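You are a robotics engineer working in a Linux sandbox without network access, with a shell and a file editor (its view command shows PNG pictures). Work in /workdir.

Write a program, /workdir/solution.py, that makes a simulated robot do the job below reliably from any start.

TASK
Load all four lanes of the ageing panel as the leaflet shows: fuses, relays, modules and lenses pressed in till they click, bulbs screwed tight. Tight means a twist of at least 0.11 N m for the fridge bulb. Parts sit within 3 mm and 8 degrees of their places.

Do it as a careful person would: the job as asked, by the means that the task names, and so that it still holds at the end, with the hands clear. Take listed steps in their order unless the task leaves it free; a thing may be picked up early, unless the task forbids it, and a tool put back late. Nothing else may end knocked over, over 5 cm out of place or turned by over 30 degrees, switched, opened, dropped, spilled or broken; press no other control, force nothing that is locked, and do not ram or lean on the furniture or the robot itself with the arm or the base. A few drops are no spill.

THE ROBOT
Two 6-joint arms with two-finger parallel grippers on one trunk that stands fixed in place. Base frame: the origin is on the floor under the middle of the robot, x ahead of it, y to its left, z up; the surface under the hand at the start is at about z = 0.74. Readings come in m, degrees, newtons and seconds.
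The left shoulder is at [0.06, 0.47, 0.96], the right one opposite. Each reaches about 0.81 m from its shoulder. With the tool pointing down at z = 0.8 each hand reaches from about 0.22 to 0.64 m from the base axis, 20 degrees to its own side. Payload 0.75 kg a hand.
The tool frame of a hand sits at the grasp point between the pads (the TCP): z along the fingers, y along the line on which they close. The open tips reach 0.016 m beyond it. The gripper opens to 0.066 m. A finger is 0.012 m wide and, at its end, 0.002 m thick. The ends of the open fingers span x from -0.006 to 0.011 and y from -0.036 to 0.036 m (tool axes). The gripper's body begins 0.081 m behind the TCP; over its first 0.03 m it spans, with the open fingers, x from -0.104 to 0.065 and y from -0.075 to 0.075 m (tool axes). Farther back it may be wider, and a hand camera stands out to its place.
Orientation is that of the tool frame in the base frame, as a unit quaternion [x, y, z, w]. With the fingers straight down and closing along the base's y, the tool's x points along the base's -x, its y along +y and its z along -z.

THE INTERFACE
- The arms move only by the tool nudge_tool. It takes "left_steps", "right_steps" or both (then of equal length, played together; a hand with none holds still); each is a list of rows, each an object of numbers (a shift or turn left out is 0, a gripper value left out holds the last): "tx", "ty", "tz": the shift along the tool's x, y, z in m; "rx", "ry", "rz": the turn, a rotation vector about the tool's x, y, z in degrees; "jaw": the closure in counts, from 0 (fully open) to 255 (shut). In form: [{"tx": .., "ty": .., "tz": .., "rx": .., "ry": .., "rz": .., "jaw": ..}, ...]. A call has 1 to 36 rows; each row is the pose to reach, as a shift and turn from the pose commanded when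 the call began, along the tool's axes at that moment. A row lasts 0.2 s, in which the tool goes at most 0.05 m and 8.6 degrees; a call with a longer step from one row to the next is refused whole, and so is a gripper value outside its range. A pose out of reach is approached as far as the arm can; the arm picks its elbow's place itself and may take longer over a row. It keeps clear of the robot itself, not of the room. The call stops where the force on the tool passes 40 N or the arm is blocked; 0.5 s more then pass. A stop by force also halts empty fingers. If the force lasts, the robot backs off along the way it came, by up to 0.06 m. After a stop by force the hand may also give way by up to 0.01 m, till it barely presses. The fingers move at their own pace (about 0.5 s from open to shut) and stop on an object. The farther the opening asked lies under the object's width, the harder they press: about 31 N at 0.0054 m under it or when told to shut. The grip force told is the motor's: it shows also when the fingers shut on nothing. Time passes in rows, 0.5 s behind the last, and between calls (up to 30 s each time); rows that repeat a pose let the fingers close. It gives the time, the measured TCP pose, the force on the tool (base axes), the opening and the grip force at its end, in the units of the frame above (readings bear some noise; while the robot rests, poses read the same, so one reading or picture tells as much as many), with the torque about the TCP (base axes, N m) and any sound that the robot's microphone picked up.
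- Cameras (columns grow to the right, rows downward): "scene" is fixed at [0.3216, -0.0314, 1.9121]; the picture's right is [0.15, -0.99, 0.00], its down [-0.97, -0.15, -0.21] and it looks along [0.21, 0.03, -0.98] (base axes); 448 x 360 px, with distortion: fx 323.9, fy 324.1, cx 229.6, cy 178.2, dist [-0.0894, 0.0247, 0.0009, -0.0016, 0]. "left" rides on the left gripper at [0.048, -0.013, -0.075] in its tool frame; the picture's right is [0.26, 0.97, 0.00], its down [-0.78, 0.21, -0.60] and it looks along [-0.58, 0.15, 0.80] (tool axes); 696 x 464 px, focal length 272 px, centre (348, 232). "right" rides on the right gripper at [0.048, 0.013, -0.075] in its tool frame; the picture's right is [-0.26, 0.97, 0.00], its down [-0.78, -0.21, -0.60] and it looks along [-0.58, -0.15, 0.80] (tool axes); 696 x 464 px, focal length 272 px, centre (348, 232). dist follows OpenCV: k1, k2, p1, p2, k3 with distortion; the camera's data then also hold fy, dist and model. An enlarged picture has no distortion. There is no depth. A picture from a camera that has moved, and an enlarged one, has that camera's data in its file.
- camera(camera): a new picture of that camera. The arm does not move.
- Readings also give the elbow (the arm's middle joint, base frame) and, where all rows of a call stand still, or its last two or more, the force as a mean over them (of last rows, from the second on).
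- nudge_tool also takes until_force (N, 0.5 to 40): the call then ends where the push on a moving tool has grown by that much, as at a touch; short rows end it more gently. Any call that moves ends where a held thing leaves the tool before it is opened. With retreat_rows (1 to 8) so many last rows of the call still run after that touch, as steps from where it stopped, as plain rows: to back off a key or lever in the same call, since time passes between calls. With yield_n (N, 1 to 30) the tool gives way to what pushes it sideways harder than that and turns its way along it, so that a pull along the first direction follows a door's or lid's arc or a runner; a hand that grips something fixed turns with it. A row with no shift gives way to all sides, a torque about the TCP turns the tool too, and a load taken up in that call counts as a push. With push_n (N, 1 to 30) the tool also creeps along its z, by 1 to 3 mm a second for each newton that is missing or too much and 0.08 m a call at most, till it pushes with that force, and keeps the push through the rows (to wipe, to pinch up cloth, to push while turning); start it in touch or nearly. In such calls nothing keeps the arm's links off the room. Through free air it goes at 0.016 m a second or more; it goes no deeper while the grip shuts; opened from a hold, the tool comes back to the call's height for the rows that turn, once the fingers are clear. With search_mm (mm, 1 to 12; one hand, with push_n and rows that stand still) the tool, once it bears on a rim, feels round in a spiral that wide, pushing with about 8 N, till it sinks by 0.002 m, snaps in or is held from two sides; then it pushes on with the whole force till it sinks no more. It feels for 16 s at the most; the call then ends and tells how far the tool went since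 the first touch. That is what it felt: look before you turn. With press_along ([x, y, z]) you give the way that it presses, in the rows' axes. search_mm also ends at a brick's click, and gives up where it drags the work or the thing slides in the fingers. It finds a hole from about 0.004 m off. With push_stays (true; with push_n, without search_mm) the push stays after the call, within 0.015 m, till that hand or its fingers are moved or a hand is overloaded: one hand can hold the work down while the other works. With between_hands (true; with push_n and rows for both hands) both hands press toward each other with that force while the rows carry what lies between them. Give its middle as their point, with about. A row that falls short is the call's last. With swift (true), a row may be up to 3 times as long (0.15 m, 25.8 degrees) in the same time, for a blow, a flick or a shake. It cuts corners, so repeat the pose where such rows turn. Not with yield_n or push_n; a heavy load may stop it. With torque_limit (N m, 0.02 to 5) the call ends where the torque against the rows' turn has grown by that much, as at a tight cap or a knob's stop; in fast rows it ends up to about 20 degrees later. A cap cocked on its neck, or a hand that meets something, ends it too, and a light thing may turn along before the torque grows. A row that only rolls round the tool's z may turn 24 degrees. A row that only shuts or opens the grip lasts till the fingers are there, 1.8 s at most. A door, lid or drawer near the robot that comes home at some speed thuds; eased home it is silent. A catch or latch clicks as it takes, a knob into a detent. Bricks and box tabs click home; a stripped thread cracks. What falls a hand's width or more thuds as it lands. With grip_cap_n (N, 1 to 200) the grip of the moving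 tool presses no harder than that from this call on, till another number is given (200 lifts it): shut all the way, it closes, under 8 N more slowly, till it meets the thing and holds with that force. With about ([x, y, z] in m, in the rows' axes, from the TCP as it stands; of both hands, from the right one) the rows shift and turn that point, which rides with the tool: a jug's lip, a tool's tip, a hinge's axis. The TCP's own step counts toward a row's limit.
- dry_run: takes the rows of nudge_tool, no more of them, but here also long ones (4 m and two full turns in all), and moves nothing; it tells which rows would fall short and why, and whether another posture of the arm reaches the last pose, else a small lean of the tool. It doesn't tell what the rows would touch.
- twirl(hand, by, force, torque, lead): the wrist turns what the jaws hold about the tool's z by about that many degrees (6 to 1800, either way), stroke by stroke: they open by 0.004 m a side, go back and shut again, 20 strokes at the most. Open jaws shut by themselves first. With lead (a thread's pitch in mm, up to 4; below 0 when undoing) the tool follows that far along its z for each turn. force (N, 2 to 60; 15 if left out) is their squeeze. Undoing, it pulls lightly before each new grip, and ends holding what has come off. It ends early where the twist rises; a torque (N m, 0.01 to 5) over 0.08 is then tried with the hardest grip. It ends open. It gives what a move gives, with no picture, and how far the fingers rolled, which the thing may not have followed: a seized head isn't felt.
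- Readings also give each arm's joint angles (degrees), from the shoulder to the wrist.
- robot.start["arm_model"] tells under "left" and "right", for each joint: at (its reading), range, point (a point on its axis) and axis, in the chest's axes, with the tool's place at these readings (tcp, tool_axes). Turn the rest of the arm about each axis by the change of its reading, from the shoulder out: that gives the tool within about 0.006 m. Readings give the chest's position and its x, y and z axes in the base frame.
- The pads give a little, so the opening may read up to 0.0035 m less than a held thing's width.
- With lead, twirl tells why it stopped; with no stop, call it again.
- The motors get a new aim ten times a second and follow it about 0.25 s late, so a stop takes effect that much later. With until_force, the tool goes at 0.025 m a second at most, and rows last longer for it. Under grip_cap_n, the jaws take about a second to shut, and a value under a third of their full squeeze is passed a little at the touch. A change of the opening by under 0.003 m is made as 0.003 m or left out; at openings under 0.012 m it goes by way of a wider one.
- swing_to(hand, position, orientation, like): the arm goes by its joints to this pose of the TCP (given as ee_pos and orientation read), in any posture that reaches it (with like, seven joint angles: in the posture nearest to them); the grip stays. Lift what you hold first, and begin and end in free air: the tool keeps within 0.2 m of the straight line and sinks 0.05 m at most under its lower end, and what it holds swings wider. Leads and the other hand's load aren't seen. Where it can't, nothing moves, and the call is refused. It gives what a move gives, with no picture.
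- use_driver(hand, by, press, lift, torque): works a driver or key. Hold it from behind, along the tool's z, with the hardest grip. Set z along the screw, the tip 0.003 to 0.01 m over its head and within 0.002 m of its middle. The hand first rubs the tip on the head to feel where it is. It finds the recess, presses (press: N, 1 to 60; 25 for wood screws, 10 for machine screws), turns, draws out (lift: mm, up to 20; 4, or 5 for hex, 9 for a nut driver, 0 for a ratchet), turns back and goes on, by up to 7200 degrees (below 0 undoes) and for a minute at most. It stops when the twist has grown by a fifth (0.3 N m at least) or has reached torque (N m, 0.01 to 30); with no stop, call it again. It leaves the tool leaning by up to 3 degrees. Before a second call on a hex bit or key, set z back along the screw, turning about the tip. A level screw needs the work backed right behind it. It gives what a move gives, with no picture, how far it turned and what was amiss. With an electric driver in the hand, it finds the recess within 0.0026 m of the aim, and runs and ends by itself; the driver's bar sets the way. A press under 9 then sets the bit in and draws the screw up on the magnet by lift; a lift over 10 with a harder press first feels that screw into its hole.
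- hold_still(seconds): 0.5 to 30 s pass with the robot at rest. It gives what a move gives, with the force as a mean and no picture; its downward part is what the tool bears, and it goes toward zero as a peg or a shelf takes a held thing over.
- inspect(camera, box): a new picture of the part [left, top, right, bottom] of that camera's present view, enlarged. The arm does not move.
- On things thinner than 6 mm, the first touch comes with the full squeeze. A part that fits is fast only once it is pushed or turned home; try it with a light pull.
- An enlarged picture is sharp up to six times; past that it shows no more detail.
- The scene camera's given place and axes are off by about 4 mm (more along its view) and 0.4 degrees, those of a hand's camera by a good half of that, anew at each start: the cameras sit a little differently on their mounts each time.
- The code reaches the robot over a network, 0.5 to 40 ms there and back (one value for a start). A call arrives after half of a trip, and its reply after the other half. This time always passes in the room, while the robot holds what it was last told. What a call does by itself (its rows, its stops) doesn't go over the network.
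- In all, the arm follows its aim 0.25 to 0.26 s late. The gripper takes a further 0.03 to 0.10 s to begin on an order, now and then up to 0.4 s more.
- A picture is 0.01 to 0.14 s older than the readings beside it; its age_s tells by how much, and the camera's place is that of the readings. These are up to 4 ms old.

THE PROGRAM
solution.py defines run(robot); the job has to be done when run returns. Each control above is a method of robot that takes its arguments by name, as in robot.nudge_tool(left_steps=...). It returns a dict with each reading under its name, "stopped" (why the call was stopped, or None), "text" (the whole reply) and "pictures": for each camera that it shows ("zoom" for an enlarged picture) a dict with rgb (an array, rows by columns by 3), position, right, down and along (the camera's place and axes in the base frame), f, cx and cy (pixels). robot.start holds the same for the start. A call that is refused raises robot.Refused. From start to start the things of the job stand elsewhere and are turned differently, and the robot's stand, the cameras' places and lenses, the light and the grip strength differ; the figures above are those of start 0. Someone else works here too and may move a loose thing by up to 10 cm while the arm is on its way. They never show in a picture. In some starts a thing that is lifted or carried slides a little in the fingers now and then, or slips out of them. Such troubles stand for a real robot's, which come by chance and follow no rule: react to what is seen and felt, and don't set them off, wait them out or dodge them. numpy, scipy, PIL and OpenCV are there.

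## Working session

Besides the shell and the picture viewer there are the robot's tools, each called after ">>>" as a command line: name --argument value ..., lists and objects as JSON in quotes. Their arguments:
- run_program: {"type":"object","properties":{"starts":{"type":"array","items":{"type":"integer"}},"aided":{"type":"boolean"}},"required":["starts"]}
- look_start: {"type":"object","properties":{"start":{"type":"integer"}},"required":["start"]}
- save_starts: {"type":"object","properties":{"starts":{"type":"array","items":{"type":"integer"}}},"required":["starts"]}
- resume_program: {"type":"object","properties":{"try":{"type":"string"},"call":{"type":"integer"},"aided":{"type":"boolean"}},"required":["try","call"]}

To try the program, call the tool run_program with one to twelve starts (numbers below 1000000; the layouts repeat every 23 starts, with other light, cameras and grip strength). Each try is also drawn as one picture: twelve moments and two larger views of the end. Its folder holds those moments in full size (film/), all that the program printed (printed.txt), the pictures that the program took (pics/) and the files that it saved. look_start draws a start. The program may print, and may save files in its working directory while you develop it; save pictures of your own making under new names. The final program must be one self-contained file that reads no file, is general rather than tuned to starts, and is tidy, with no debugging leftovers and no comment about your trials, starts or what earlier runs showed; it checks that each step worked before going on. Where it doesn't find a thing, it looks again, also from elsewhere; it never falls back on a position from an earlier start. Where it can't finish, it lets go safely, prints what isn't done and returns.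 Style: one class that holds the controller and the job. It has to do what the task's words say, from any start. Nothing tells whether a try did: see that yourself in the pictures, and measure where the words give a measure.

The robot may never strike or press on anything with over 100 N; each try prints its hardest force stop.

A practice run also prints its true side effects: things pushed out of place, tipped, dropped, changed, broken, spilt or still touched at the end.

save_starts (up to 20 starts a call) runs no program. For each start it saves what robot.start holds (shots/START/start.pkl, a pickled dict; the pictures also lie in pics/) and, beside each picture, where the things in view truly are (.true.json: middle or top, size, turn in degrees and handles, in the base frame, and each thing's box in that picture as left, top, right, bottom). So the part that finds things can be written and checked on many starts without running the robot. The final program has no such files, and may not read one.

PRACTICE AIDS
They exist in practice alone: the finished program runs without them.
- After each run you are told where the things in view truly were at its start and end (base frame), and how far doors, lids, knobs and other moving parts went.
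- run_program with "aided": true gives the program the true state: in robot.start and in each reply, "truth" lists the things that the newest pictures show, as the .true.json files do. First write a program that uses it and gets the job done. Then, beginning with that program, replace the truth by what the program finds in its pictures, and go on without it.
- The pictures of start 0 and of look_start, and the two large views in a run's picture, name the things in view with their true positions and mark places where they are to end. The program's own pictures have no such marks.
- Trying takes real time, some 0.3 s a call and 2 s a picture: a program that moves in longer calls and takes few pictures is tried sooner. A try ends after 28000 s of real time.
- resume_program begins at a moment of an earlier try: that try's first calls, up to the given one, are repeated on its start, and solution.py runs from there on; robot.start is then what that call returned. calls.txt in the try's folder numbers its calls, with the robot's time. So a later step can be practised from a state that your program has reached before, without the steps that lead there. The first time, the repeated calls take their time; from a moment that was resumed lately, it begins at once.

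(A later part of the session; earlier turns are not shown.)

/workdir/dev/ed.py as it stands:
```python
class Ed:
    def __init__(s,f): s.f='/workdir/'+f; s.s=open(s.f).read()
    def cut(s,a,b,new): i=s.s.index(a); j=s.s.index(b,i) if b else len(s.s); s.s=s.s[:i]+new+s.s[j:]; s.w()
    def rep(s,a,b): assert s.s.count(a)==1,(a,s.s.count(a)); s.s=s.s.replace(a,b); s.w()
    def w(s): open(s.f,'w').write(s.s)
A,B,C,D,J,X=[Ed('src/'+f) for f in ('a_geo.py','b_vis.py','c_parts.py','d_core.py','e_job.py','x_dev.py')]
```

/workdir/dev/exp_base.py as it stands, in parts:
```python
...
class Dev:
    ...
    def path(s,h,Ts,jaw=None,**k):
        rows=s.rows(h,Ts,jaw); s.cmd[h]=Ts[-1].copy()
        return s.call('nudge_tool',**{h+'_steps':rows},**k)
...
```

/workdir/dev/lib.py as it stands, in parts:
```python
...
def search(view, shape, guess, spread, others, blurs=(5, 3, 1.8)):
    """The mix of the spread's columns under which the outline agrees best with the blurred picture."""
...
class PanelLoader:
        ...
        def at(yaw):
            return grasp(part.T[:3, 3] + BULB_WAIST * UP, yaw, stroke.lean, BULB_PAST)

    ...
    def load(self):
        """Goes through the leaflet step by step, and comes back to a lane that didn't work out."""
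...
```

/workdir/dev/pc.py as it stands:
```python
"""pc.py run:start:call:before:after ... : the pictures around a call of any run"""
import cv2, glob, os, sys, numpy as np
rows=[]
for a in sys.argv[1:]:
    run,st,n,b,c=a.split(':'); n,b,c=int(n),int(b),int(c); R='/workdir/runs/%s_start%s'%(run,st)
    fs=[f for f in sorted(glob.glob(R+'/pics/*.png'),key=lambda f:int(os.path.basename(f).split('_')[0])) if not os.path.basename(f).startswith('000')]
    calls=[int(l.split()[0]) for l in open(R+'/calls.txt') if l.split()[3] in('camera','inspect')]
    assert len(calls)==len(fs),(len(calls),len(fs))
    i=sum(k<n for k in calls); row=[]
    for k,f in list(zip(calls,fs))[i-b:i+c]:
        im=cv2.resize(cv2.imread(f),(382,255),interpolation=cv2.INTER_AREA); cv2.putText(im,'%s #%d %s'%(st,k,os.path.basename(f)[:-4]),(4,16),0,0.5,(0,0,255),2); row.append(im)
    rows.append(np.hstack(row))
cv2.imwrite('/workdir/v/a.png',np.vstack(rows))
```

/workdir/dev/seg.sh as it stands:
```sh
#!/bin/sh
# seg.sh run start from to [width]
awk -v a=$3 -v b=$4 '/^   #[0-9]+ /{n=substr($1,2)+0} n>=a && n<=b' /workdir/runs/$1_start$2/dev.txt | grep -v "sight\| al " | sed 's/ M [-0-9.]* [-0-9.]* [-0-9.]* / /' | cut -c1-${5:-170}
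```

View /workdir/v/a.png

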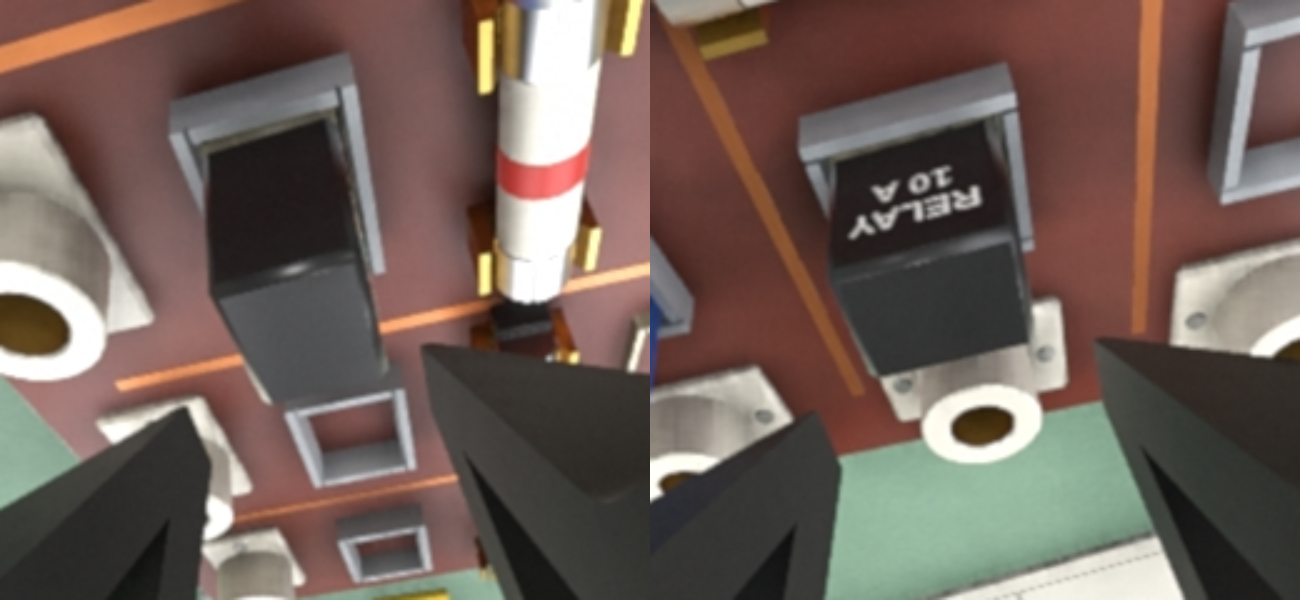

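```bash
cd /workdir && cat > dev/pull.py <<'E'
"""Finds, in any run, picks that ended in 'withstood the pull, let go'."""
import sys,glob,os,json,numpy as np
for p in sys.argv[1:]:
  for R in sorted(glob.glob('/workdir/runs/%s*'%p)):
    C=[(int(l.split()[0]),float(l.split()[1]),l.split()[3]) for l in open(R+'/calls.txt')]
    fs=[f for f in sorted(glob.glob(R+'/pics/*.json'),key=lambda f:int(os.path.basename(f).split('_')[0])) if not os.path.basename(f).startswith('000') and 'true' not in f]
    P=[c for c in C if c[2] in('camera','inspect')]; assert len(P)==len(fs)
    J=[json.load(open(f)) for f in fs]; out=[]
    for i in range(len(P)-1):
        a,b=P[i],P[i+1]; d=np.array(J[i+1]['position'])-J[i]['position']
        if b[0]-a[0] in (5,6) and a[2]==b[2]=='camera' and fs[i][-9:]==fs[i+1][-9:] and 0.018<d[2]<0.07 and np.abs(d[:2]).max()<0.012:
            t=np.diff([c[1] for c in C[a[0]-1:b[0]-1]])
            if t[0]<1.55 and C[a[0]-2][1]-C[a[0]-3][1]<1.2: out.append('#%d %s'%(a[0],t.round(1).tolist()))
    print(os.path.basename(R),out)
E
python3 dev/pull.py 052 056; for a in "051 515 305 326" "046 506 408 424" "042 24 446 462"; do echo "== $a"; bash dev/seg.sh $a 150; done
```

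```text
052_start517 []
052_start518 []
052_start519 []
052_start520 []
052_start521 []
052_start522 []
052_start523 []
052_start524 ['#316 [1.2, 1.6, 0.9, 0.9, 1.6]']
052_start525 []
052_start526 []
052_start527 []
052_start528 []
056_start2300 []
056_start2301 []
056_start2302 []
056_start2303 []
056_start2304 ['#387 [1.3, 1.5, 0.9, 1.0, 1.5]']
056_start2305 ['#317 [1.3, 0.9, 0.9, 1.6]']
056_start2306 []
056_start2307 []
056_start2308 []
056_start2309 []
056_start2310 []
056_start2311 []
== 051 515 305 326
   #305 nu r 3  t 449.9 p 558.3 -205.3 797.3 F 7 6 -20 w 21.2 27.1 
   #306 nu r 2  t 450.9 p 558.8 -205.3 797.0 F 2 0 -2 w 21.2 26.7 
   #307 nu r 1  t 451.6 p 558.8 -204.9 797.2 F 2 1 -2 w 33.4 0.1 
   #308 nu r 5  t 453.1 p 561.5 -204.6 829.5 F 12 4 -4 w 33.4 0.0 
   TROUBLE carry
   TRUTH []
   #310 nu r 1  t 453.9 p 561.5 -204.8 829.6 F 8 3 -4 w 33.4 0.1 
   #311 nu r 7  t 455.9 p 562.9 -204.7 868.7 F 2 2 -5 w 33.4 0.0 
PLAN blue relay right from [ 0.554 -0.205  0.785] yaw 91 lean 13 q [26, 49, 64, 9, 60, -68] to 3 [ 0.555 -0.205  0.783] yaw 90 lean 10 q [27, 50, 61, 
   #312 nu r 6  t 457.6 p 559.9 -197.3 831.8 F -4 -2 1 w 33.4 0.1 
   find blue relay 1.00 0.98 [-0.56 -1.    0.57 -2.95  0.3  -1.49] at [ 553.7 -205.9  785.3] 
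   #314 nu r 2  t 458.9 p 560.7 -199.4 832.6 F -9 -4 1 w 33.4 0.1 
   #315 nu r 7  t 460.8 p 560.6 -200.7 803.5 F 1 1 2 w 33.4 0.0 
   #316 nu r 2  t 461.8 p 560.2 -200.0 800.6 F -7 -4 2 w 33.4 0.0 
   #317 nu r 1 {'grip_cap_n': 200} t 462.7 p 560.6 -200.0 800.6 F -5 -3 4 w 21.2 26.7 
   held blue relay 0.94 0.81 [-0.25  0.85 -0.72 -0.61 -1.13 -0.11] at [ 553.8 -205.1  784.5] 
   #319 nu r 3  t 464.0 p 560.1 -200.2 805.3 F 8 4 -14 w 21.2 26.6 
   #320 nu r 7  t 465.9 p 562.1 -201.6 820.6 F -7 -4 1 w 21.2 26.7 heard: pop
   held blue relay 0.94 0.80 [ 0.59  0.62 -0.31  1.2  -1.9  -0.35] at [ 555.2 -205.6  804.6] 
   #322 nu r 5  t 467.8 p 560.9 -202.3 808.2 F -4 -1 1 w 21.2 27.4 
   held blue relay 0.95 0.67 [ 0.02  0.04 -0.1   0.56 -0.35  0.33] at [ 553.2 -206.6  792.3] 
   #324 nu r 2  t 469.1 p 564.8 -200.5 812.8 F 14 7 -3 w 21.2 26.8 
   #325 nu r 2  t 470.0 p 562.6 -200.6 812.7 F 9 4 -2 w 21.2 27.1 
   #326 nu r 2  t 471.0 p 563.3 -199.7 812.8 F 3 1 -2 w 21.2 26.4 
== 046 506 408 424
   #408 nu r 2  t 594.0 p 474.7 -202.2 795.2 F -5 -2 1 w 3.1 0.1 
   #409 nu r 4  t 595.3 p 476.5 -200.9 816.6 F 5 3 -3 w 3.1 0.0 
   #410 nu r 1  t 596.2 p 476.7 -200.9 816.9 F 4 2 -3 w 40.3 0.1 
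   home module 0.98 0.98 [-0.73  0.08  2.12 -0.45  1.32 -0.09] at [ 464.9 -206.3  772.7] 
   TROUBLE home
   TRUTH []
PLAN module right from [ 0.465 -0.206  0.773] yaw -0 lean 9 q [36, 36, 91, -9, 46, 42] to 3 [ 0.466 -0.206  0.771] yaw -0 lean 10 q [36, 35, 93, -10, 
   #413 nu r 6  t 598.4 p 469.9 -199.9 814.3 F 7 5 -2 w 37.2 0.1 
   find module 1.00 1.00 [-0.4   0.05  0.24  0.41 -0.1  -0.07] at [ 464.5 -206.2  772.9] 
   #415 nu r 6  t 600.5 p 468.1 -199.1 792.8 F 0 1 3 w 37.2 0.1 
   #416 nu r 2  t 601.4 p 468.4 -199.9 792.4 F -4 -2 2 w 37.2 0.1 
   #417 nu r 1 {'grip_cap_n': 200} t 602.3 p 468.6 -200.5 792.5 F -6 -4 4 w 25.0 27.5 
   held module 0.93 0.93 [ 0.61  0.08 -0.92  0.34 -1.05  0.05] at [ 465.2 -206.2  772. ] 
   #419 nu r 3  t 603.6 p 469.0 -201.1 805.9 F 1 1 -5 w 25.0 28.2 heard: pop
   #420 nu r 5  t 605.1 p 468.5 -200.7 808.6 F -5 -3 2 w 25.0 28.1 
   held module 0.96 0.95 [ 0.31 -0.07 -0.43 -0.09 -0.37 -0.04] at [ 465.3 -206.2  787.6] 
   #422 nu r 4  t 606.8 p 468.2 -201.2 796.0 F -2 0 3 w 25.0 28.2 
   held module 0.96 0.93 [-0.15  0.06  0.26  0.09  0.09 -0.09] at [ 464.7 -206.8  775.3] 
   #424 nu r 2  t 608.1 p 470.2 -199.3 799.3 F 6 4 -4 w 25.0 27.8 
== 042 24 446 462
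   #446 nu r 3  t 693.4 p 470.7 -60.7 797.9 F -4 -5 -1 w 4.5 0.1 
   #447 nu r 4  t 694.8 p 471.7 -61.9 819.1 F 0 0 -4 w 4.5 0.0 
   #448 nu r 1  t 695.7 p 472.4 -61.1 820.6 F 1 0 -4 w 39.5 0.2 
   home module 0.96 0.95 [-0.3  -0.09  0.96 -0.68  0.11 -0.52] at [466.3 -71.  772.1] [([0.469, -0.065, 0.771], -90.0, 0)]
   TROUBLE home
   TRUTH []
PLAN module right cost 2.3 from [ 0.466 -0.071  0.772] yaw -1 lean 10 q [47, 51, 61, -7, 60, 50] to 1 [ 0.467 -0.071  0.771] yaw -1 lean 10 q [47, 51,
   #451 nu r 6  t 698.2 p 467.8 -58.8 816.0 F -4 -3 2 w 36.5 0.0 
   find module 0.96 0.98 [-0.18  0.28 -0.19  0.51  0.11  0.35] at [466.1 -70.8 771.9] [([0.469, -0.065, 0.771], -90.0, 0)]
   #453 nu r 6  t 700.4 p 466.9 -59.1 795.7 F -2 -1 2 w 36.5 0.0 
   #454 nu r 2  t 701.4 p 467.8 -59.6 792.9 F 0 1 1 w 36.5 0.0 
   #455 nu r 1 {'grip_cap_n': 200} t 702.3 p 467.9 -60.0 792.9 F -7 -6 1 w 24.8 32.6 
   held module 0.93 0.91 [ 0.21  0.07 -0.22  0.28 -0.23 -0.05] at [466.3 -70.8 771.7] [([0.469, -0.065, 0.771], -90.0, 0)]
   #457 nu r 3  t 703.7 p 468.2 -60.2 808.6 F 2 3 -5 w 24.8 32.4 heard: pop
   #458 nu r 5  t 705.2 p 469.2 -58.5 815.5 F 1 2 1 w 24.8 33.0 
   held module 0.91 0.89 [ 0.27 -0.06 -0.3   0.4  -0.86  0.27] at [468.1 -69.2 793.9] [([0.47, -0.063, 0.793], -91.0, 1)]
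   #460 nu r 5  t 707.3 p 466.7 -58.5 803.4 F 1 1 2 w 24.8 33.1 
   held module 0.94 0.92 [-0.02  0.    0.01  0.02  0.19 -0.02] at [465.1 -69.4 782. ] [([0.468, -0.064, 0.781], -90.0, 1)]
   #462 nu r 2  t 708.7 p 466.8 -58.0 802.3 F -4 -5 1 w 24.8 33.0 
```

```bash
cd /workdir && cat dev/e1b.py; echo; grep -n swing runs/056_start23*/calls.txt | awk -F'[: ]' '$3>27{print $1,$3}' | head -20; for r in runs/056_start23*; do echo -n "$(basename $r): "; awk '$4=="inspect"{if($1>60 && $1-l>1) printf "%s ",$1; l=$1} END{print ""}' $r/calls.txt; done
```

```text
from ed import *
B.rep('''def box(x, y, z):''','''def surface(shape, count=800):
    """Points spread evenly over a model's outside, each with its normal and the number of its solid."""
    hulls = [ConvexHull(body.V) for body in shape.solids]
    corners = np.vstack([hull.points[hull.simplices] for hull in hulls])
    areas = np.linalg.norm(np.cross(corners[:, 1] - corners[:, 0], corners[:, 2] - corners[:, 0]), axis=1)
    k = np.searchsorted(np.cumsum(areas) / areas.sum(), (np.arange(count) + 0.5) / count)
    points = (np.random.default_rng(0).dirichlet(np.ones(3), count)[..., None] * corners[k]).sum(1)
    normals = np.vstack([hull.equations[:, :3] for hull in hulls])[k]
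    solids = np.repeat(np.arange(len(hulls)), [len(hull.simplices) for hull in hulls])[k]
    outside = np.c_[points + 0.01 * MM * normals, np.ones(count)]
    bare = np.all([(outside @ body.planes.T).max(1) > 0 for body in shape.solids], axis=0)
    return Record(points=points[bare], normals=normals[bare], solids=solids[bare])


def box(x, y, z):''')
C.rep("return Record(name=name, shape=shape, near=near or shape, half=half, rests=rests,","return Record(name=name, shape=shape, near=near or shape, surface=surface(shape), half=half, rests=rests,")
C.rep('''def lay_part(view, kind, way, T, spread, things):
    """Fits a part that lies in this way near a pose; the spread is given in the base frame."""
    into_camera, others, rack = inv(view.T), in_camera(view, things), way.rack
''','''def lay_part(view, kind, rack, T, spread, things):
    """Fits a part near a pose, with its rack if it lies in one; the spread is given in the base frame."""
    into_camera, others = inv(view.T), in_camera(view, things)
''')
C.cut('def examine(','# ---------------------------------------------------------------- room for the hand','''def examine(view, kind, uv, things):
    """Fits to a patch of the picture of a part that lies in its usual way on the table or in its rack."""
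    into_camera, others, way = inv(view.T), in_camera(view, things), kind.rests[0]
    p = on_level(view, uv[None], TABLE_Z + way.height + 0.4 * min(way.height, kind.half.max()) * (kind is not FUSE))[0]
    p[2] = TABLE_Z + way.height
    yaws = [0] if kind is BULB else np.arange(0, 180, 22.5)

    def like(T):
        return likeness(view, kind.shape, into_camera @ T, others)

    def best_turns():
        return sorted((pose(rz(yaw * DEG), p) for yaw in yaws), key=like)[:-3:-1]

    T = best_turns()[0]
    if like(T) < (-0.45 if kind is MODULE else -0.15):
        return []
    for step in (0.6, 0.4):
        T = max((shifted(T, np.r_[shift, 0] * step * kind.half.min()) for shift in grid(*[(-1, 0, 1)] * 2)), key=like)
    p = T[:3, 3]
    spread = spread_at(pose(p=p), (4, 4, 0), (0, 0, 12 * (kind is not BULB)))
    return [lay_part(view, kind, way.rack, T, spread, things) for T in best_turns()]


def settle(view, kind, T, heights):
    """A part's pose, slid along the line of sight to the lowest place where it rests on what is below."""
    ray, points = T[:3, 3] - view.T[:3, 3], kind.surface.points @ T[:3, :3].T
    points[:, :2] *= np.maximum(1 - 3 * MM / (np.linalg.norm(points[:, :2], axis=1, keepdims=True) + 1e-9), 0)
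    places = T[:3, 3] + (TABLE_Z + np.arange(0, 0.11, MM / 2) - T[2, 3])[:, None] * ray / min(ray[2], -1e-3)
    placed = places[:, None] + points
    return pose(T[:3, :3], places[np.argmax((placed[..., 2] > height_at(heights, placed)).all(1))])


def gains(view, kind, novel):
    """For each pixel and each solid of a part, how much better its colours suit there than the known things'."""
    shades = [[tone(body.side + t * (body.top - body.side)) for t in (0, 0.5, 1)] for body in kind.shape.solids]
    return np.dstack([np.minimum(novel, 0.8) - np.min([unlike(view.tones, shade) for shade in some], axis=0)
                      for some in shades]).astype(np.float32)


def cover(view, kind, gain, R, p):
    """For many poses of a part in the camera's frame, the gain in all that it would cover."""
    points = kind.surface.points @ R.transpose(0, 2, 1) + p[:, None]
    facing = np.maximum(-(kind.surface.normals @ R.transpose(0, 2, 1) * points).sum(-1), 0)
    u, v = np.clip(project(view, points) + 0.5, 0, view.size - 1).astype(int).transpose(2, 0, 1)
    return 4 * (gain[v, u, kind.surface.solids] * facing).mean(1) / np.linalg.norm(p, axis=1)


def rummage(view, kind, uv, gain, things):
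    """Fits to a patch of the picture of a part that may lie in any way on anything."""
    rng, heights, into_camera = np.random.default_rng(0), relief(things), inv(view.T)
    p = on_level(view, uv[None], TABLE_Z)[0]
    guesses = [into_camera @ settle(view, kind, pose(rz(yaw * DEG) @ way.R, p), heights)
               for way in kind.rests if way.rack is None for yaw in range(0, 360, 30)]

    def improve(T, shift, turn):
        moves = rng.normal(size=(120, 6)) * mm_deg((shift, shift, 0), turn) * np.linspace(0, 1.4, 120)[:, None]
        R, p = rotm(moves[:, 3:]) @ T[:3, :3], T[:3, 3] + moves[:, :3]
        scores = cover(view, kind, gain, R, p) - 0.1 * (moves[:, 3:] ** 2).sum(1)
        return Record(T=pose(R[scores.argmax()], p[scores.argmax()]), score=scores.max())

    for shift, turn, kept in ((9, 9, 48), (4, 9, 24), (2, 6, 12), (1, 4, 8)):
        ranked = sorted((improve(T, shift, turn) for T in guesses), key=lambda found: -found.score)
        guesses = [into_camera @ settle(view, kind, view.T @ found.T, heights) for found in ranked[:kept]]
    fits = []
    for T in (view.T @ T for T in guesses if ranked[0].score > 0.12):
        across = rotm(np.cross(view.T[:3, 2], T[:3, 3] - view.T[:3, 3]) / np.linalg.norm((T - view.T)[:3, 3]))
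        found = lay_part(view, kind, None, T, spread_at(pose(across @ view.T[:3, :3], T[:3, 3]), (2, 2, 0), 7), things)
        found.T, found.score = settle(view, kind, found.T, heights), found.score - 0.2
        fits.append(found)
    return fits


''')
C.cut('def patches(','def likeness(','''def patches(view, like, width, most, apart):
    """Pixels in the middle of patches of this width where a map is high: the best first, so many widths apart."""
    width *= view.f / (view.T[2, 3] - TABLE_Z) * abs(view.T[2, 2]) ** 0.5
    like, pixels = cv2.GaussianBlur(like.astype(np.float32), (0, 0), width / 3), []
    while like.max() > 0.3 and len(pixels) < most:
        pixels.append(cv2.minMaxLoc(like)[3])
        cv2.circle(like, pixels[-1], int(apart * max(width, 6)), 0, -1)
    return np.array(pixels, float).reshape(-1, 2)


''')

runs/056_start2303/calls.txt 384
runs/056_start2303/calls.txt 387
056_start2300: 223 
056_start2301: 
056_start2302: 235 
056_start2303: 
056_start2304: 324 
056_start2305: 
056_start2306: 
056_start2307: 
056_start2308: 
056_start2309: 201 
056_start2310: 
056_start2311: 
```

```bash
cd /workdir && sed -n 374,392p runs/056_start2303/calls.txt | tr '\n' ';'; python3 dev/pc.py 052:524:316:1:3 056:2304:387:1:3 056:2303:378:3:1 056:2303:384:1:3
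```

```text
374 552.1 s camera;375 553.5 s nudge_tool;376 554.7 s nudge_tool;377 555.6 s nudge_tool;378 557.2 s nudge_tool;379 558.9 s nudge_tool;380 559.9 s nudge_tool;381 561.2 s nudge_tool;382 562.2 s nudge_tool;383 562.2 s camera;384 563.5 s swing_to;385 571.2 s nudge_tool;386 572.0 s nudge_tool;387 572.8 s swing_to;388 576.5 s nudge_tool;389 576.6 s camera;390 578.5 s nudge_tool;391 579.5 s nudge_tool;392 579.5 s camera;
```

View /workdir/v/a.png

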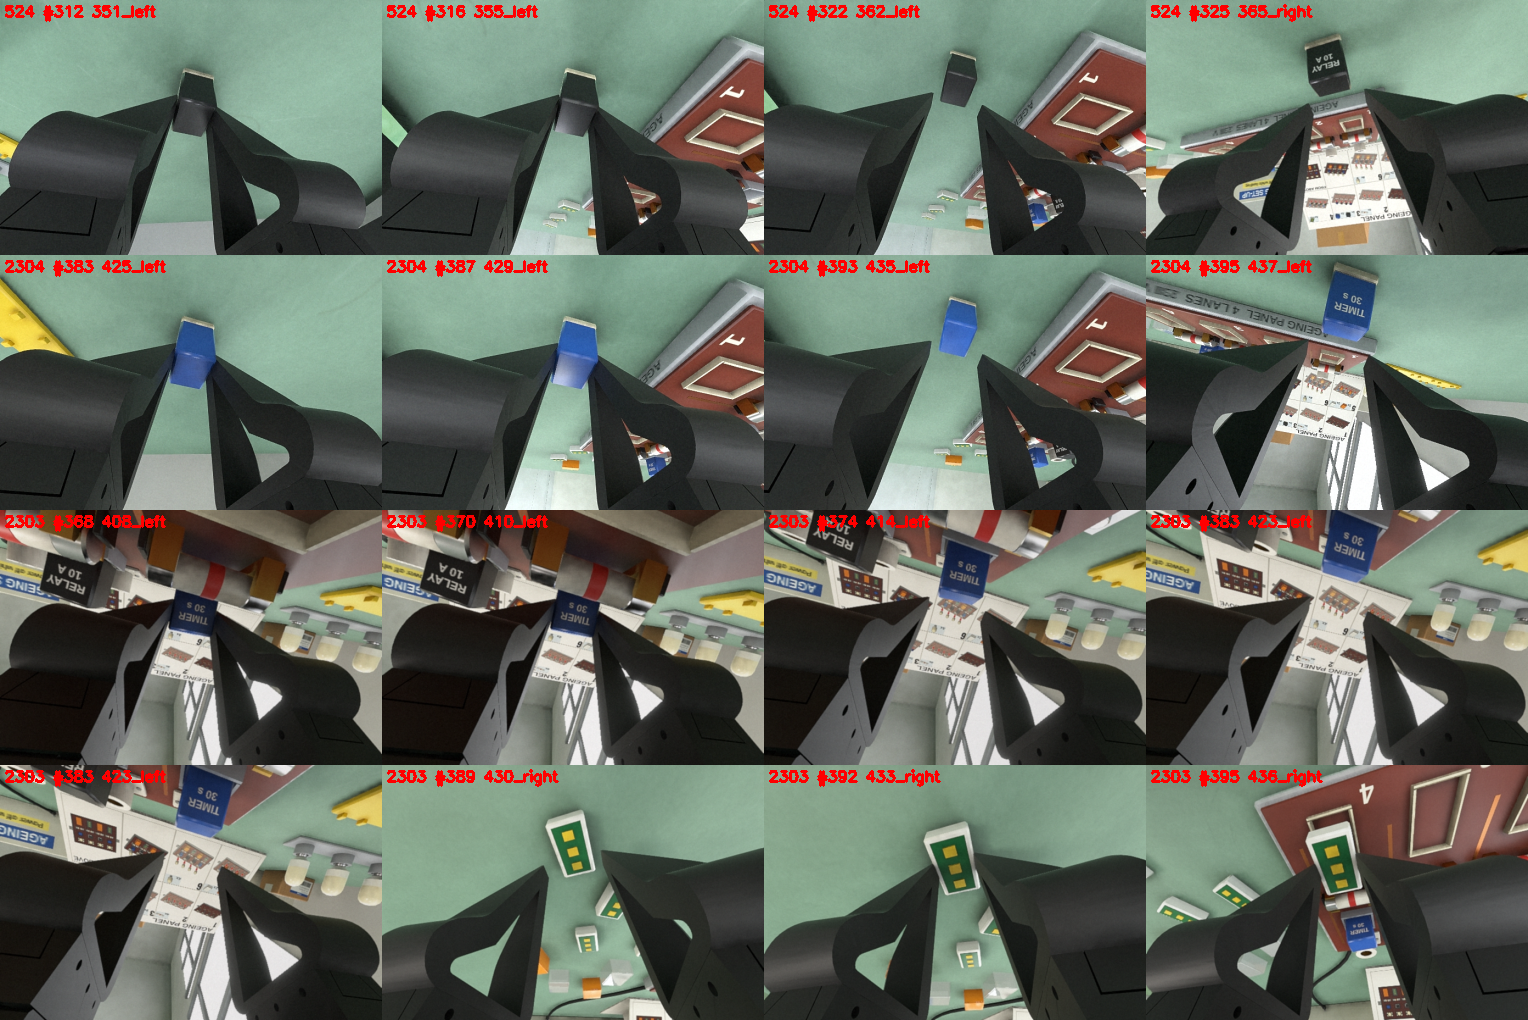

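```bash
cd /workdir && for a in "051 515 268 306" "046 506 372 408" "042 24 408 446"; do echo "== $a"; bash dev/seg.sh $a 150 | grep -v "held "; done
```

```text
== 051 515 268 306
   #268 nu r 6  t 410.0 p 560.9 -198.4 813.3 F 2 1 26 w 3.4 0.0 
   pressed 19 [ 0.88 -0.11 -0.54 -0.25 -0.06  0.  ]
   #269 nu r 6  t 411.8 p 560.7 -198.4 813.3 F -6 -3 28 w 3.4 0.0 
   pressed 24 [ 0.7  -0.2  -0.59 -0.43 -0.21 -0.03]
   #270 nu r 3  t 412.9 p 562.0 -198.6 815.3 F -7 -4 0 w 3.8 0.1 
   #271 nu r 4  t 414.3 p 560.0 -197.0 833.6 F 2 0 -5 w 3.8 0.1 
   #272 nu r 1  t 415.2 p 560.3 -197.1 834.5 F 1 1 -5 w 39.7 0.0 
   home blue relay 0.97 0.95 [-0.01 -0.46  0.32 -0.08  0.29  0.41] at [ 555.1 -205.2  783.6] 
   #274 nu r 1  t 416.5 p 560.7 -197.2 835.1 F 2 0 -3 w 3.4 0.0 
   #275 nu r 5  t 418.1 p 561.3 -197.0 819.2 F 0 1 3 w 3.4 0.2 
   #276 nu r 2  t 419.0 p 562.1 -197.5 819.3 F -10 -4 2 w 3.4 0.1 
   #277 nu r 5  t 420.5 p 562.2 -197.7 813.4 F 3 1 6 w 3.2 0.1 
   #278 nu r 6  t 422.3 p 562.4 -197.8 813.1 F -4 -2 18 w 3.2 0.2 
   pressed 12 [ 0.25 -0.13 -0.34 -0.01 -0.16 -0.04]
   #279 nu r 6  t 424.0 p 562.5 -197.7 813.0 F -7 -4 24 w 3.2 0.1 
   pressed 19 [ 0.28 -0.11 -0.44 -0.25 -0.06 -0.01]
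   #280 nu r 6  t 425.8 p 562.7 -197.8 812.7 F 2 2 31 w 3.2 0.2 
   pressed 24 [ 0.51 -0.2  -0.74 -0.25 -0.09  0.16]
   #281 nu r 3  t 426.9 p 562.4 -197.6 813.8 F -6 -1 1 w 3.4 0.0 
   #282 nu r 4  t 428.2 p 563.1 -197.4 836.9 F 6 3 -4 w 3.4 0.0 
   #283 nu r 1  t 429.2 p 563.1 -197.4 837.2 F 7 3 -3 w 40.3 0.1 
   home blue relay 0.99 0.99 [-0.58 -0.59  0.7  -0.42  2.79  0.59] at [ 554.3 -205.2  783.9] 
   TROUBLE home
   TRUTH []
PLAN blue relay right from [ 0.554 -0.205  0.784] yaw 90 lean 19 q [23, 50, 63, 17, 62, -73] to 3 [ 0.555 -0.205  0.783] yaw 90 lean 20 q [23, 48, 67,
   #286 nu r 5  t 431.2 p 562.4 -205.1 824.9 F -6 -3 1 w 33.4 0.0 
   find blue relay 0.98 0.96 [-0.2  -0.12 -0.93  2.79 -0.58 -0.71] at [ 554.1 -205.4  783. ] 
   #288 nu r 7  t 433.4 p 560.3 -205.5 797.1 F 1 0 3 w 33.4 0.1 
   #289 nu r 2  t 434.4 p 559.0 -205.0 794.8 F -7 -2 2 w 33.4 0.1 
   #290 nu r 1 {'grip_cap_n': 200} t 435.3 p 560.1 -204.9 795.3 F -1 -1 2 w 21.2 27.6 
   #292 nu r 3  t 436.6 p 559.8 -205.0 796.7 F 9 5 -21 w 21.2 26.5 
   #293 nu r 2  t 437.5 p 560.2 -205.0 796.4 F 3 1 -3 w 21.2 26.9 
   #294 nu r 1  t 438.5 p 560.1 -204.7 796.6 F 2 1 -1 w 33.2 0.0 
   #295 nu r 5  t 440.0 p 560.9 -205.1 826.0 F 2 1 -4 w 33.2 0.0 
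   TROUBLE carry
   TRUTH []
   #297 nu r 1  t 440.8 p 561.0 -205.1 826.4 F 3 2 -4 w 33.2 0.1 
   #298 nu r 7  t 442.7 p 562.0 -205.0 865.2 F 3 1 -4 w 33.2 0.0 
PLAN blue relay right from [ 0.554 -0.205  0.784] yaw 92 lean 28 q [20, 49, 69, 28, 57, -84] to 3 [ 0.555 -0.205  0.783] yaw 90 lean 25 q [21, 48, 70,
   #299 nu r 6  t 444.5 p 560.1 -207.1 825.9 F 2 0 3 w 33.2 0.1 
   find blue relay 0.99 0.97 [-0.38 -0.27  0.16 -1.73  0.1  -0.95] at [ 554.1 -204.8  784.3] 
   #301 nu r 7  t 446.8 p 557.9 -203.8 796.8 F 0 0 3 w 33.2 0.1 
   #302 nu r 2  t 447.7 p 558.0 -205.3 796.1 F -5 -2 2 w 33.2 0.0 
   #303 nu r 1 {'grip_cap_n': 200} t 448.7 p 558.8 -205.3 795.8 F -1 -2 2 w 21.4 27.1 
   #305 nu r 3  t 449.9 p 558.3 -205.3 797.3 F 7 6 -20 w 21.2 27.1 
   #306 nu r 2  t 450.9 p 558.8 -205.3 797.0 F 2 0 -2 w 21.2 26.7 
== 046 506 372 408
   #372 nu r 6  t 551.5 p 470.9 -200.5 791.1 F -2 0 19 w 25.0 28.5 
   pressed 12 [ 0.85  0.98 -0.52 -0.   -0.11  0.  ]
   after [ 0.47  0.15  1.37 -0.07 -0.23  0.26]
   #374 nu r 6  t 553.6 p 470.6 -201.0 789.1 F -5 -5 24 w 25.0 28.0 
   pressed 20 [-0.37 -0.45 -1.96  0.12  0.22 -0.11]
   after [-0.25 -0.1   0.83 -0.16  0.04 -0.02]
   #376 nu r 2  t 554.9 p 470.6 -201.1 789.3 F 2 2 2 w 25.0 28.1 
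   #377 nu r 1  t 555.6 p 470.3 -200.7 788.8 F 4 2 -2 w 37.0 0.0 
   #378 nu r 4  t 556.9 p 470.8 -201.4 811.9 F 1 0 -5 w 37.0 0.0 
   home module 1.00 1.00 [-0.62 -0.    1.71 -0.64  0.8   0.05] at [ 464.9 -206.5  772.1] 
   #380 nu r 1  t 558.3 p 471.3 -201.3 813.6 F 0 0 -4 w 3.8 0.2 
   #381 nu r 4  t 559.6 p 475.6 -199.6 802.4 F -5 -3 2 w 3.8 0.0 
   #382 nu r 2  t 560.5 p 475.8 -199.5 802.4 F -5 -3 2 w 3.8 0.0 
   #383 nu r 5  t 562.0 p 475.1 -200.5 795.1 F -2 -2 4 w 3.8 0.0 
   #384 nu r 6  t 563.8 p 475.3 -200.3 794.8 F -6 -4 20 w 3.8 0.3 
   pressed 12 [ 0.19  0.16 -0.31 -0.12  0.   -0.  ]
   #385 nu r 6  t 565.5 p 475.4 -200.1 794.7 F 1 0 32 w 4.1 0.9 
   pressed 19 [ 0.3   0.38 -0.4  -0.   -0.    0.11]
   #386 nu r 6  t 567.2 p 475.4 -200.1 794.7 F -5 -4 34 w 4.1 1.1 
   pressed 24 [ 0.31  0.43 -0.4   0.11 -0.    0.  ]
   #387 nu r 2  t 568.1 p 475.3 -200.3 795.0 F -2 -2 4 w 4.1 0.6 
   #388 nu r 4  t 569.4 p 473.7 -201.5 815.5 F 7 4 -4 w 3.8 0.2 
   #389 nu r 1  t 570.3 p 473.0 -202.3 815.8 F 8 6 -2 w 39.8 0.0 
   home module 0.98 0.97 [-0.78 -0.02  2.17 -0.84  1.28 -0.04] at [ 464.7 -206.7  772.7] 
   #391 nu r 1  t 571.7 p 472.9 -202.3 815.9 F 8 5 -3 w 3.6 0.1 
   #392 nu r 4  t 573.0 p 474.9 -200.1 801.4 F -5 -3 3 w 3.6 0.1 
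   #393 nu r 2  t 573.9 p 475.1 -200.0 801.3 F -5 -3 2 w 3.6 0.1 
   #394 nu r 5  t 575.4 p 473.6 -200.4 795.0 F 0 0 4 w 3.6 0.1 
   #395 nu r 6  t 577.1 p 473.8 -200.2 794.8 F -3 -2 22 w 3.6 0.3 
   pressed 12 [ 0.2   0.18 -0.2  -0.   -0.    0.11]
   #396 nu r 6  t 578.9 p 473.8 -200.2 794.7 F -6 -6 26 w 3.8 0.3 
   pressed 19 [ 0.18  0.25 -0.27  0.12  0.11  0.  ]
   #397 nu r 6  t 580.6 p 473.9 -200.1 794.6 F -4 -2 34 w 3.8 0.3 
   pressed 24 [ 0.28  0.35 -0.37  0.12  0.11  0.  ]
   #398 nu r 2  t 581.5 p 473.8 -200.4 794.9 F -2 -2 2 w 3.8 0.7 
   #399 nu r 4  t 582.8 p 474.7 -202.2 816.0 F 8 6 -3 w 3.6 0.2 
   #400 nu r 1  t 583.7 p 475.1 -202.8 816.2 F 9 5 -4 w 39.6 0.1 
   home module 0.98 0.98 [-0.65 -0.07  1.96 -1.41  1.04 -0.15] at [ 464.8 -206.5  772.3] 
   #402 nu r 1  t 585.1 p 474.7 -203.1 816.6 F 8 6 -2 w 3.1 0.1 
   #403 nu r 4  t 586.4 p 475.4 -201.7 800.0 F -1 0 2 w 3.1 0.0 
   #404 nu r 5  t 587.9 p 474.3 -202.5 795.0 F -5 -4 6 w 3.1 0.0 
   #405 nu r 6  t 589.6 p 474.4 -202.4 794.8 F -7 -3 21 w 3.1 0.1 
   pressed 12 [ 0.1   0.08 -0.2  -0.   -0.    0.11]
   #406 nu r 6  t 591.4 p 474.5 -202.3 794.7 F -2 -1 30 w 3.4 0.2 
   pressed 19 [ 0.2  0.2 -0.3 -0.   0.   0. ]
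   #407 nu r 6  t 593.1 p 474.5 -202.3 794.7 F -7 -6 35 w 3.4 1.1 
   pressed 24 [ 0.2   0.21 -0.3   0.    0.   -0.11]
   #408 nu r 2  t 594.0 p 474.7 -202.2 795.2 F -5 -2 1 w 3.1 0.1 
== 042 24 408 446
   #408 nu r 6  t 646.1 p 465.2 -60.1 793.0 F -3 -3 15 w 24.8 33.1 
   pressed 12 [ 0.09  0.25 -2.52  0.14 -0.   -0.21]
   after [-0.3  -0.22  1.18  0.49  0.32 -0.08]
   #410 nu r 6  t 648.4 p 465.7 -59.8 791.8 F -1 -3 24 w 24.8 32.7 
   pressed 20 [ 0.31  0.38 -1.25  0.24  0.37 -0.08]
   after [-0.1   0.07  0.5   0.31 -0.39 -0.14]
   #412 nu r 2  t 649.8 p 465.8 -60.2 792.3 F -4 -4 -3 w 24.8 32.8 
   #413 nu r 1  t 650.6 p 466.0 -59.4 792.4 F 4 5 -1 w 36.7 0.1 
   #414 nu r 4  t 651.9 p 465.8 -58.3 813.4 F 3 3 -4 w 36.7 0.0 
   home module 1.00 0.97 [-0.63  0.09  1.26 -0.11  0.41 -0.38] at [466.  -70.9 772.5] [([0.469, -0.065, 0.771], -90.0, 0)]
   #416 nu r 1  t 653.5 p 466.1 -57.7 814.6 F 6 8 -4 w 3.7 0.0 
   #417 nu r 4  t 654.9 p 470.0 -61.0 804.6 F -5 -6 2 w 3.7 0.0 
   #418 nu r 2  t 655.9 p 470.3 -60.5 804.4 F -2 -3 1 w 3.7 0.1 
   #419 nu r 2  t 656.8 p 471.6 -58.7 804.8 F 1 2 0 w 3.7 0.0 
   #420 nu r 5  t 658.4 p 470.4 -60.0 797.8 F -2 -3 1 w 3.7 0.0 
   #421 nu r 6  t 660.1 p 470.4 -59.8 797.0 F -2 -1 15 w 3.5 0.0 
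   pressed 12 [-0.01  0.24 -0.82  0.11  0.    0.02]
   #422 nu r 6  t 661.9 p 470.4 -59.7 796.9 F 2 0 22 w 3.5 0.1 
   pressed 19 [-0.01  0.34 -0.92  0.11  0.    0.02]
   #423 nu r 6  t 663.6 p 470.5 -59.6 796.7 F 4 4 30 w 3.5 0.0 
   pressed 24 [ 0.06  0.41 -1.09  0.01  0.11 -0.11]
   #424 nu r 3  t 664.8 p 471.0 -59.1 797.9 F 4 3 -1 w 3.7 0.0 
   #425 nu r 4  t 666.1 p 471.3 -60.8 820.6 F 2 1 -4 w 3.7 0.0 
   #426 nu r 1  t 667.0 p 471.2 -60.5 821.0 F 4 4 -4 w 39.8 0.0 
   home module 0.97 0.97 [-0.35 -0.07  1.03 -0.51  0.17 -0.5 ] at [466.  -71.  772.1] [([0.469, -0.065, 0.771], -90.0, 0)]
   #428 nu r 1  t 668.7 p 471.7 -59.5 822.5 F 4 4 -4 w 3.2 0.1 
   #429 nu r 5  t 670.2 p 471.0 -60.0 805.1 F 2 1 3 w 3.2 0.0 
   #430 nu r 5  t 671.8 p 469.5 -61.4 797.5 F -2 -3 2 w 3.2 0.1 
   #431 nu r 6  t 673.5 p 469.6 -61.2 797.0 F 3 2 16 w 3.2 0.1 
   pressed 12 [ 0.1  0.2 -0.5 -0.  -0.   0. ]
   #432 nu r 6  t 675.2 p 469.6 -61.0 796.8 F 2 1 23 w 3.2 0.1 
   pressed 19 [ 0.1  0.4 -0.7 -0.  -0.   0. ]
   #433 nu r 6  t 677.0 p 469.7 -60.9 796.6 F 4 3 31 w 3.2 0.2 
   pressed 24 [ 0.14  0.55 -0.91  0.13  0.12 -0.1 ]
   #434 nu r 3  t 678.1 p 470.4 -60.9 797.4 F 6 6 1 w 3.5 0.3 
   #435 nu r 4  t 679.5 p 470.3 -61.4 817.4 F 0 0 -5 w 3.2 0.0 
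   #436 nu r 1  t 680.4 p 470.6 -61.1 818.9 F 4 4 -4 w 40.3 0.1 
   home module 0.98 0.97 [-0.27 -0.13  0.88 -0.76  0.04 -0.59] at [466.2 -71.  771.9] [([0.469, -0.065, 0.771], -90.0, 0)]
   #438 nu r 1  t 682.0 p 470.7 -60.5 819.6 F 5 3 -3 w 4.5 0.0 
   #439 nu r 5  t 683.6 p 470.5 -60.5 805.7 F 2 2 3 w 4.5 0.0 
   #440 nu r 2  t 684.5 p 470.3 -60.3 804.8 F -4 -4 0 w 4.5 0.0 
   #441 nu r 2  t 685.5 p 472.7 -59.4 805.4 F -1 -1 0 w 4.5 0.1 
   #442 nu r 5  t 687.0 p 471.7 -60.1 798.4 F -2 -3 2 w 4.5 0.0 
   #443 nu r 6  t 688.8 p 471.4 -60.3 797.2 F 2 2 16 w 4.5 0.1 
   pressed 12 [-0.3  -0.24 -1.18 -0.12  0.01 -0.01]
   #444 nu r 6  t 690.5 p 471.4 -60.3 797.0 F 2 1 23 w 4.5 0.1 
   pressed 19 [-0.3  -0.24 -1.38 -0.12  0.01 -0.01]
   #445 nu r 6  t 692.3 p 471.5 -60.3 796.9 F 0 0 27 w 4.3 0.1 
   pressed 24 [-0.3  -0.24 -1.46 -0.12  0.24 -0.01]
   #446 nu r 3  t 693.4 p 470.7 -60.7 797.9 F -4 -5 -1 w 4.5 0.1 
```

```bash
cd /workdir && diff -r src dev/src_052 && echo src_same; cat dev/embed.py; ls -t dev/*.py | head -12; tail -30 runs/048_start511/solution.py | cut -c1-200; grep -n "fasten\|press_home" src/*.py
```

```text
src_same
import sys,base64,zlib; sys.path.insert(0,'/workdir/dev')
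from rv import *
# embed.py RUN:START [call]  -> prints code that restores the nearest saved state
R=find(sys.argv[1]); fs=sorted(glob.glob(R+'/state_*.pkl'))
f=R+'/state.pkl' if len(sys.argv)<3 else [f for f in fs if int(f[-8:-4])<=int(sys.argv[2])][-1]
S=pickle.load(open(f,'rb')); S['views']=[]; S['sightings']=S['sightings'][:22]+S['sightings'][22:][-30:]
print('import base64,zlib\nOLD=pickle.loads(zlib.decompress(base64.b64decode(%r)))'%base64.b64encode(zlib.compress(pickle.dumps(S))))
print('''def restore(d):
    d.errors=OLD['errors']; d.covariance=OLD['cov']; d.sightings=OLD['sightings']; d.panel_guess=OLD['panel_guess']
    for p in OLD['parts']: p=Record(**p); p.kind=KINDS[p.kind]; d.parts.append(p)
    d.racks=[(BULB_RACK if b else FUSE_RACK,T) for b,T in OLD['racks']]
    d.aim={h:d.resting_aim(h) for h in SIDE}
''')
dev/pull.py
dev/w1.py
dev/lib.py
dev/cap340.py
dev/pc.py
dev/final_052.py
dev/embed.py
dev/rise.py
dev/tr.py
dev/pm.py
dev/final_045.py
dev/final.py
        q = s.read_joints(h); return ((q - ik(h, s.aim[h]) - sag(h, q)) / DEG).round(2)
    def truth(s, name):
        return [t for t in s.robot.start['truth'] if t['name'] == name]

def run(robot):
    d=Dev(robot)
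    try: go(d)
    except Abort as e: log('   NOTE ABORT', e); print('ABORT', e)
    finally: d.save()
import base64,zlib
OLD=pickle.loads(zlib.decompress(base64.b64decode(b'eJzEu3k8lV3bP4wMGTKVZGgQZQgpRWKv00aZpWQoKfOUeUyGEKWSeUiJRBOJiCZ77b3NUYbMyUyUMTJV8uva67ye5/d+3vu57uvz3tfzef1R2h2Otc7lWMfw/X7PUMbkmB462ldwkkQ0k5+Tnb93
def restore(d):
    d.errors=OLD['errors']; d.covariance=OLD['cov']; d.sightings=OLD['sightings']; d.panel_guess=OLD['panel_guess']
    for p in OLD['parts']: p=Record(**p); p.kind=KINDS[p.kind]; d.parts.append(p)
    d.racks=[(BULB_RACK if b else FUSE_RACK,T) for b,T in OLD['racks']]
    d.aim={h:d.resting_aim(h) for h in SIDE}

def go(d):
    restore(d); h='right'
    d.swing(h,d.hand_pose(h))
    axis=pose(p=apply(d.hand_pose(h),TIP-BULB_PAST*UP)); start=d.hand_pose(h)
    def turned(a,z): return shifted(axis@pose(rz(a*DEG))@inv(axis)@start,z*MM*UP)
    def trial(a,z=15):
        d.move(h,turned(a,z),step=0.008); log('RISE at',a,md(d.miss_of(h,turned(a,z),TIP)))
        if d.astray: d.swing(h,d.hand_pose(h))
        d.move(h,turned(a,-1),step=0.004); log('back',md(d.miss_of(h,turned(a,0),TIP)))
    a=0
    for b in (0,5,10,20,10,0,-10,-20,0,20):
        d.follow(h,[turned(x,-0.5) for x in np.linspace(a,b,5)]); a=b
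        trial(a)
src/e_job.py:237:                self.fasten(hand, part, True)
src/e_job.py:419:    def press_home(self, hand, part, clicked):
src/e_job.py:524:    def fasten(self, hand, part, clicked):
src/e_job.py:525:        part.home = self.screw(part) if part.kind is BULB else self.press_home(hand, part, clicked)
src/e_job.py:537:            self.fasten(carry.hand, part, self.clicks > clicks)
```

```bash
cd /workdir && python3 - <<'E'
import glob,re,collections,numpy as np
# rise after gripping a part that lies in a socket (not bulbs)
D=collections.defaultdict(list)
for f in sorted(glob.glob('/workdir/runs/04[2-6]*/dev.txt')+glob.glob('/workdir/runs/05*/dev.txt')):
    L=open(f).read().split('\n')
    for i,l in enumerate(L[:-3]):
        if "'grip_cap_n': 200" in l and L[i+1].split()[:1]==['held'] and ' p ' in L[i+2]:
            a=l.split(); b=L[i+2].split(); pa=a.index('p'); pb=b.index('p')
            m=re.search(r'held (\D+?) [0-9].* at \[([^\]]*)\]',L[i+1]); at=np.array(m.group(2).split(),float)
            if at[2]>768: D[m.group(1)].append((round(float(b[pb+3])-float(a[pa+3]),1),int(b[pb+7])))
for k,v in D.items(): print(k,len(v),sorted(v)[:10])
E
python3 dev/pc.py 056:2300:223:3:0 056:2302:235:3:0 056:2304:324:3:0 056:2309:201:3:0
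```

```text
fuse 160 [(0.3, -21), (6.3, -4), (6.7, -4), (7.6, -6), (7.8, -6), (7.9, -6), (8.1, -5), (8.5, -6), (8.8, -6), (8.8, -5)]
module 5 [(13.4, -5), (14.7, -5), (15.1, -5), (15.4, -4), (15.7, -5)]
blue relay 6 [(0.3, -2), (0.4, -2), (1.2, -18), (1.4, -21), (1.5, -20), (4.7, -14)]
clear lens 9 [(11.3, -5), (11.6, -6), (12.9, -4), (13.9, -6), (14.4, -5), (14.6, -5), (14.7, -5), (16.6, -5), (16.8, -5)]
orange lens 9 [(13.1, -5), (14.3, -4), (15.3, -5), (15.5, -5), (15.7, -5), (15.9, -5), (16.1, -5), (16.2, -5), (18.6, -5)]
```

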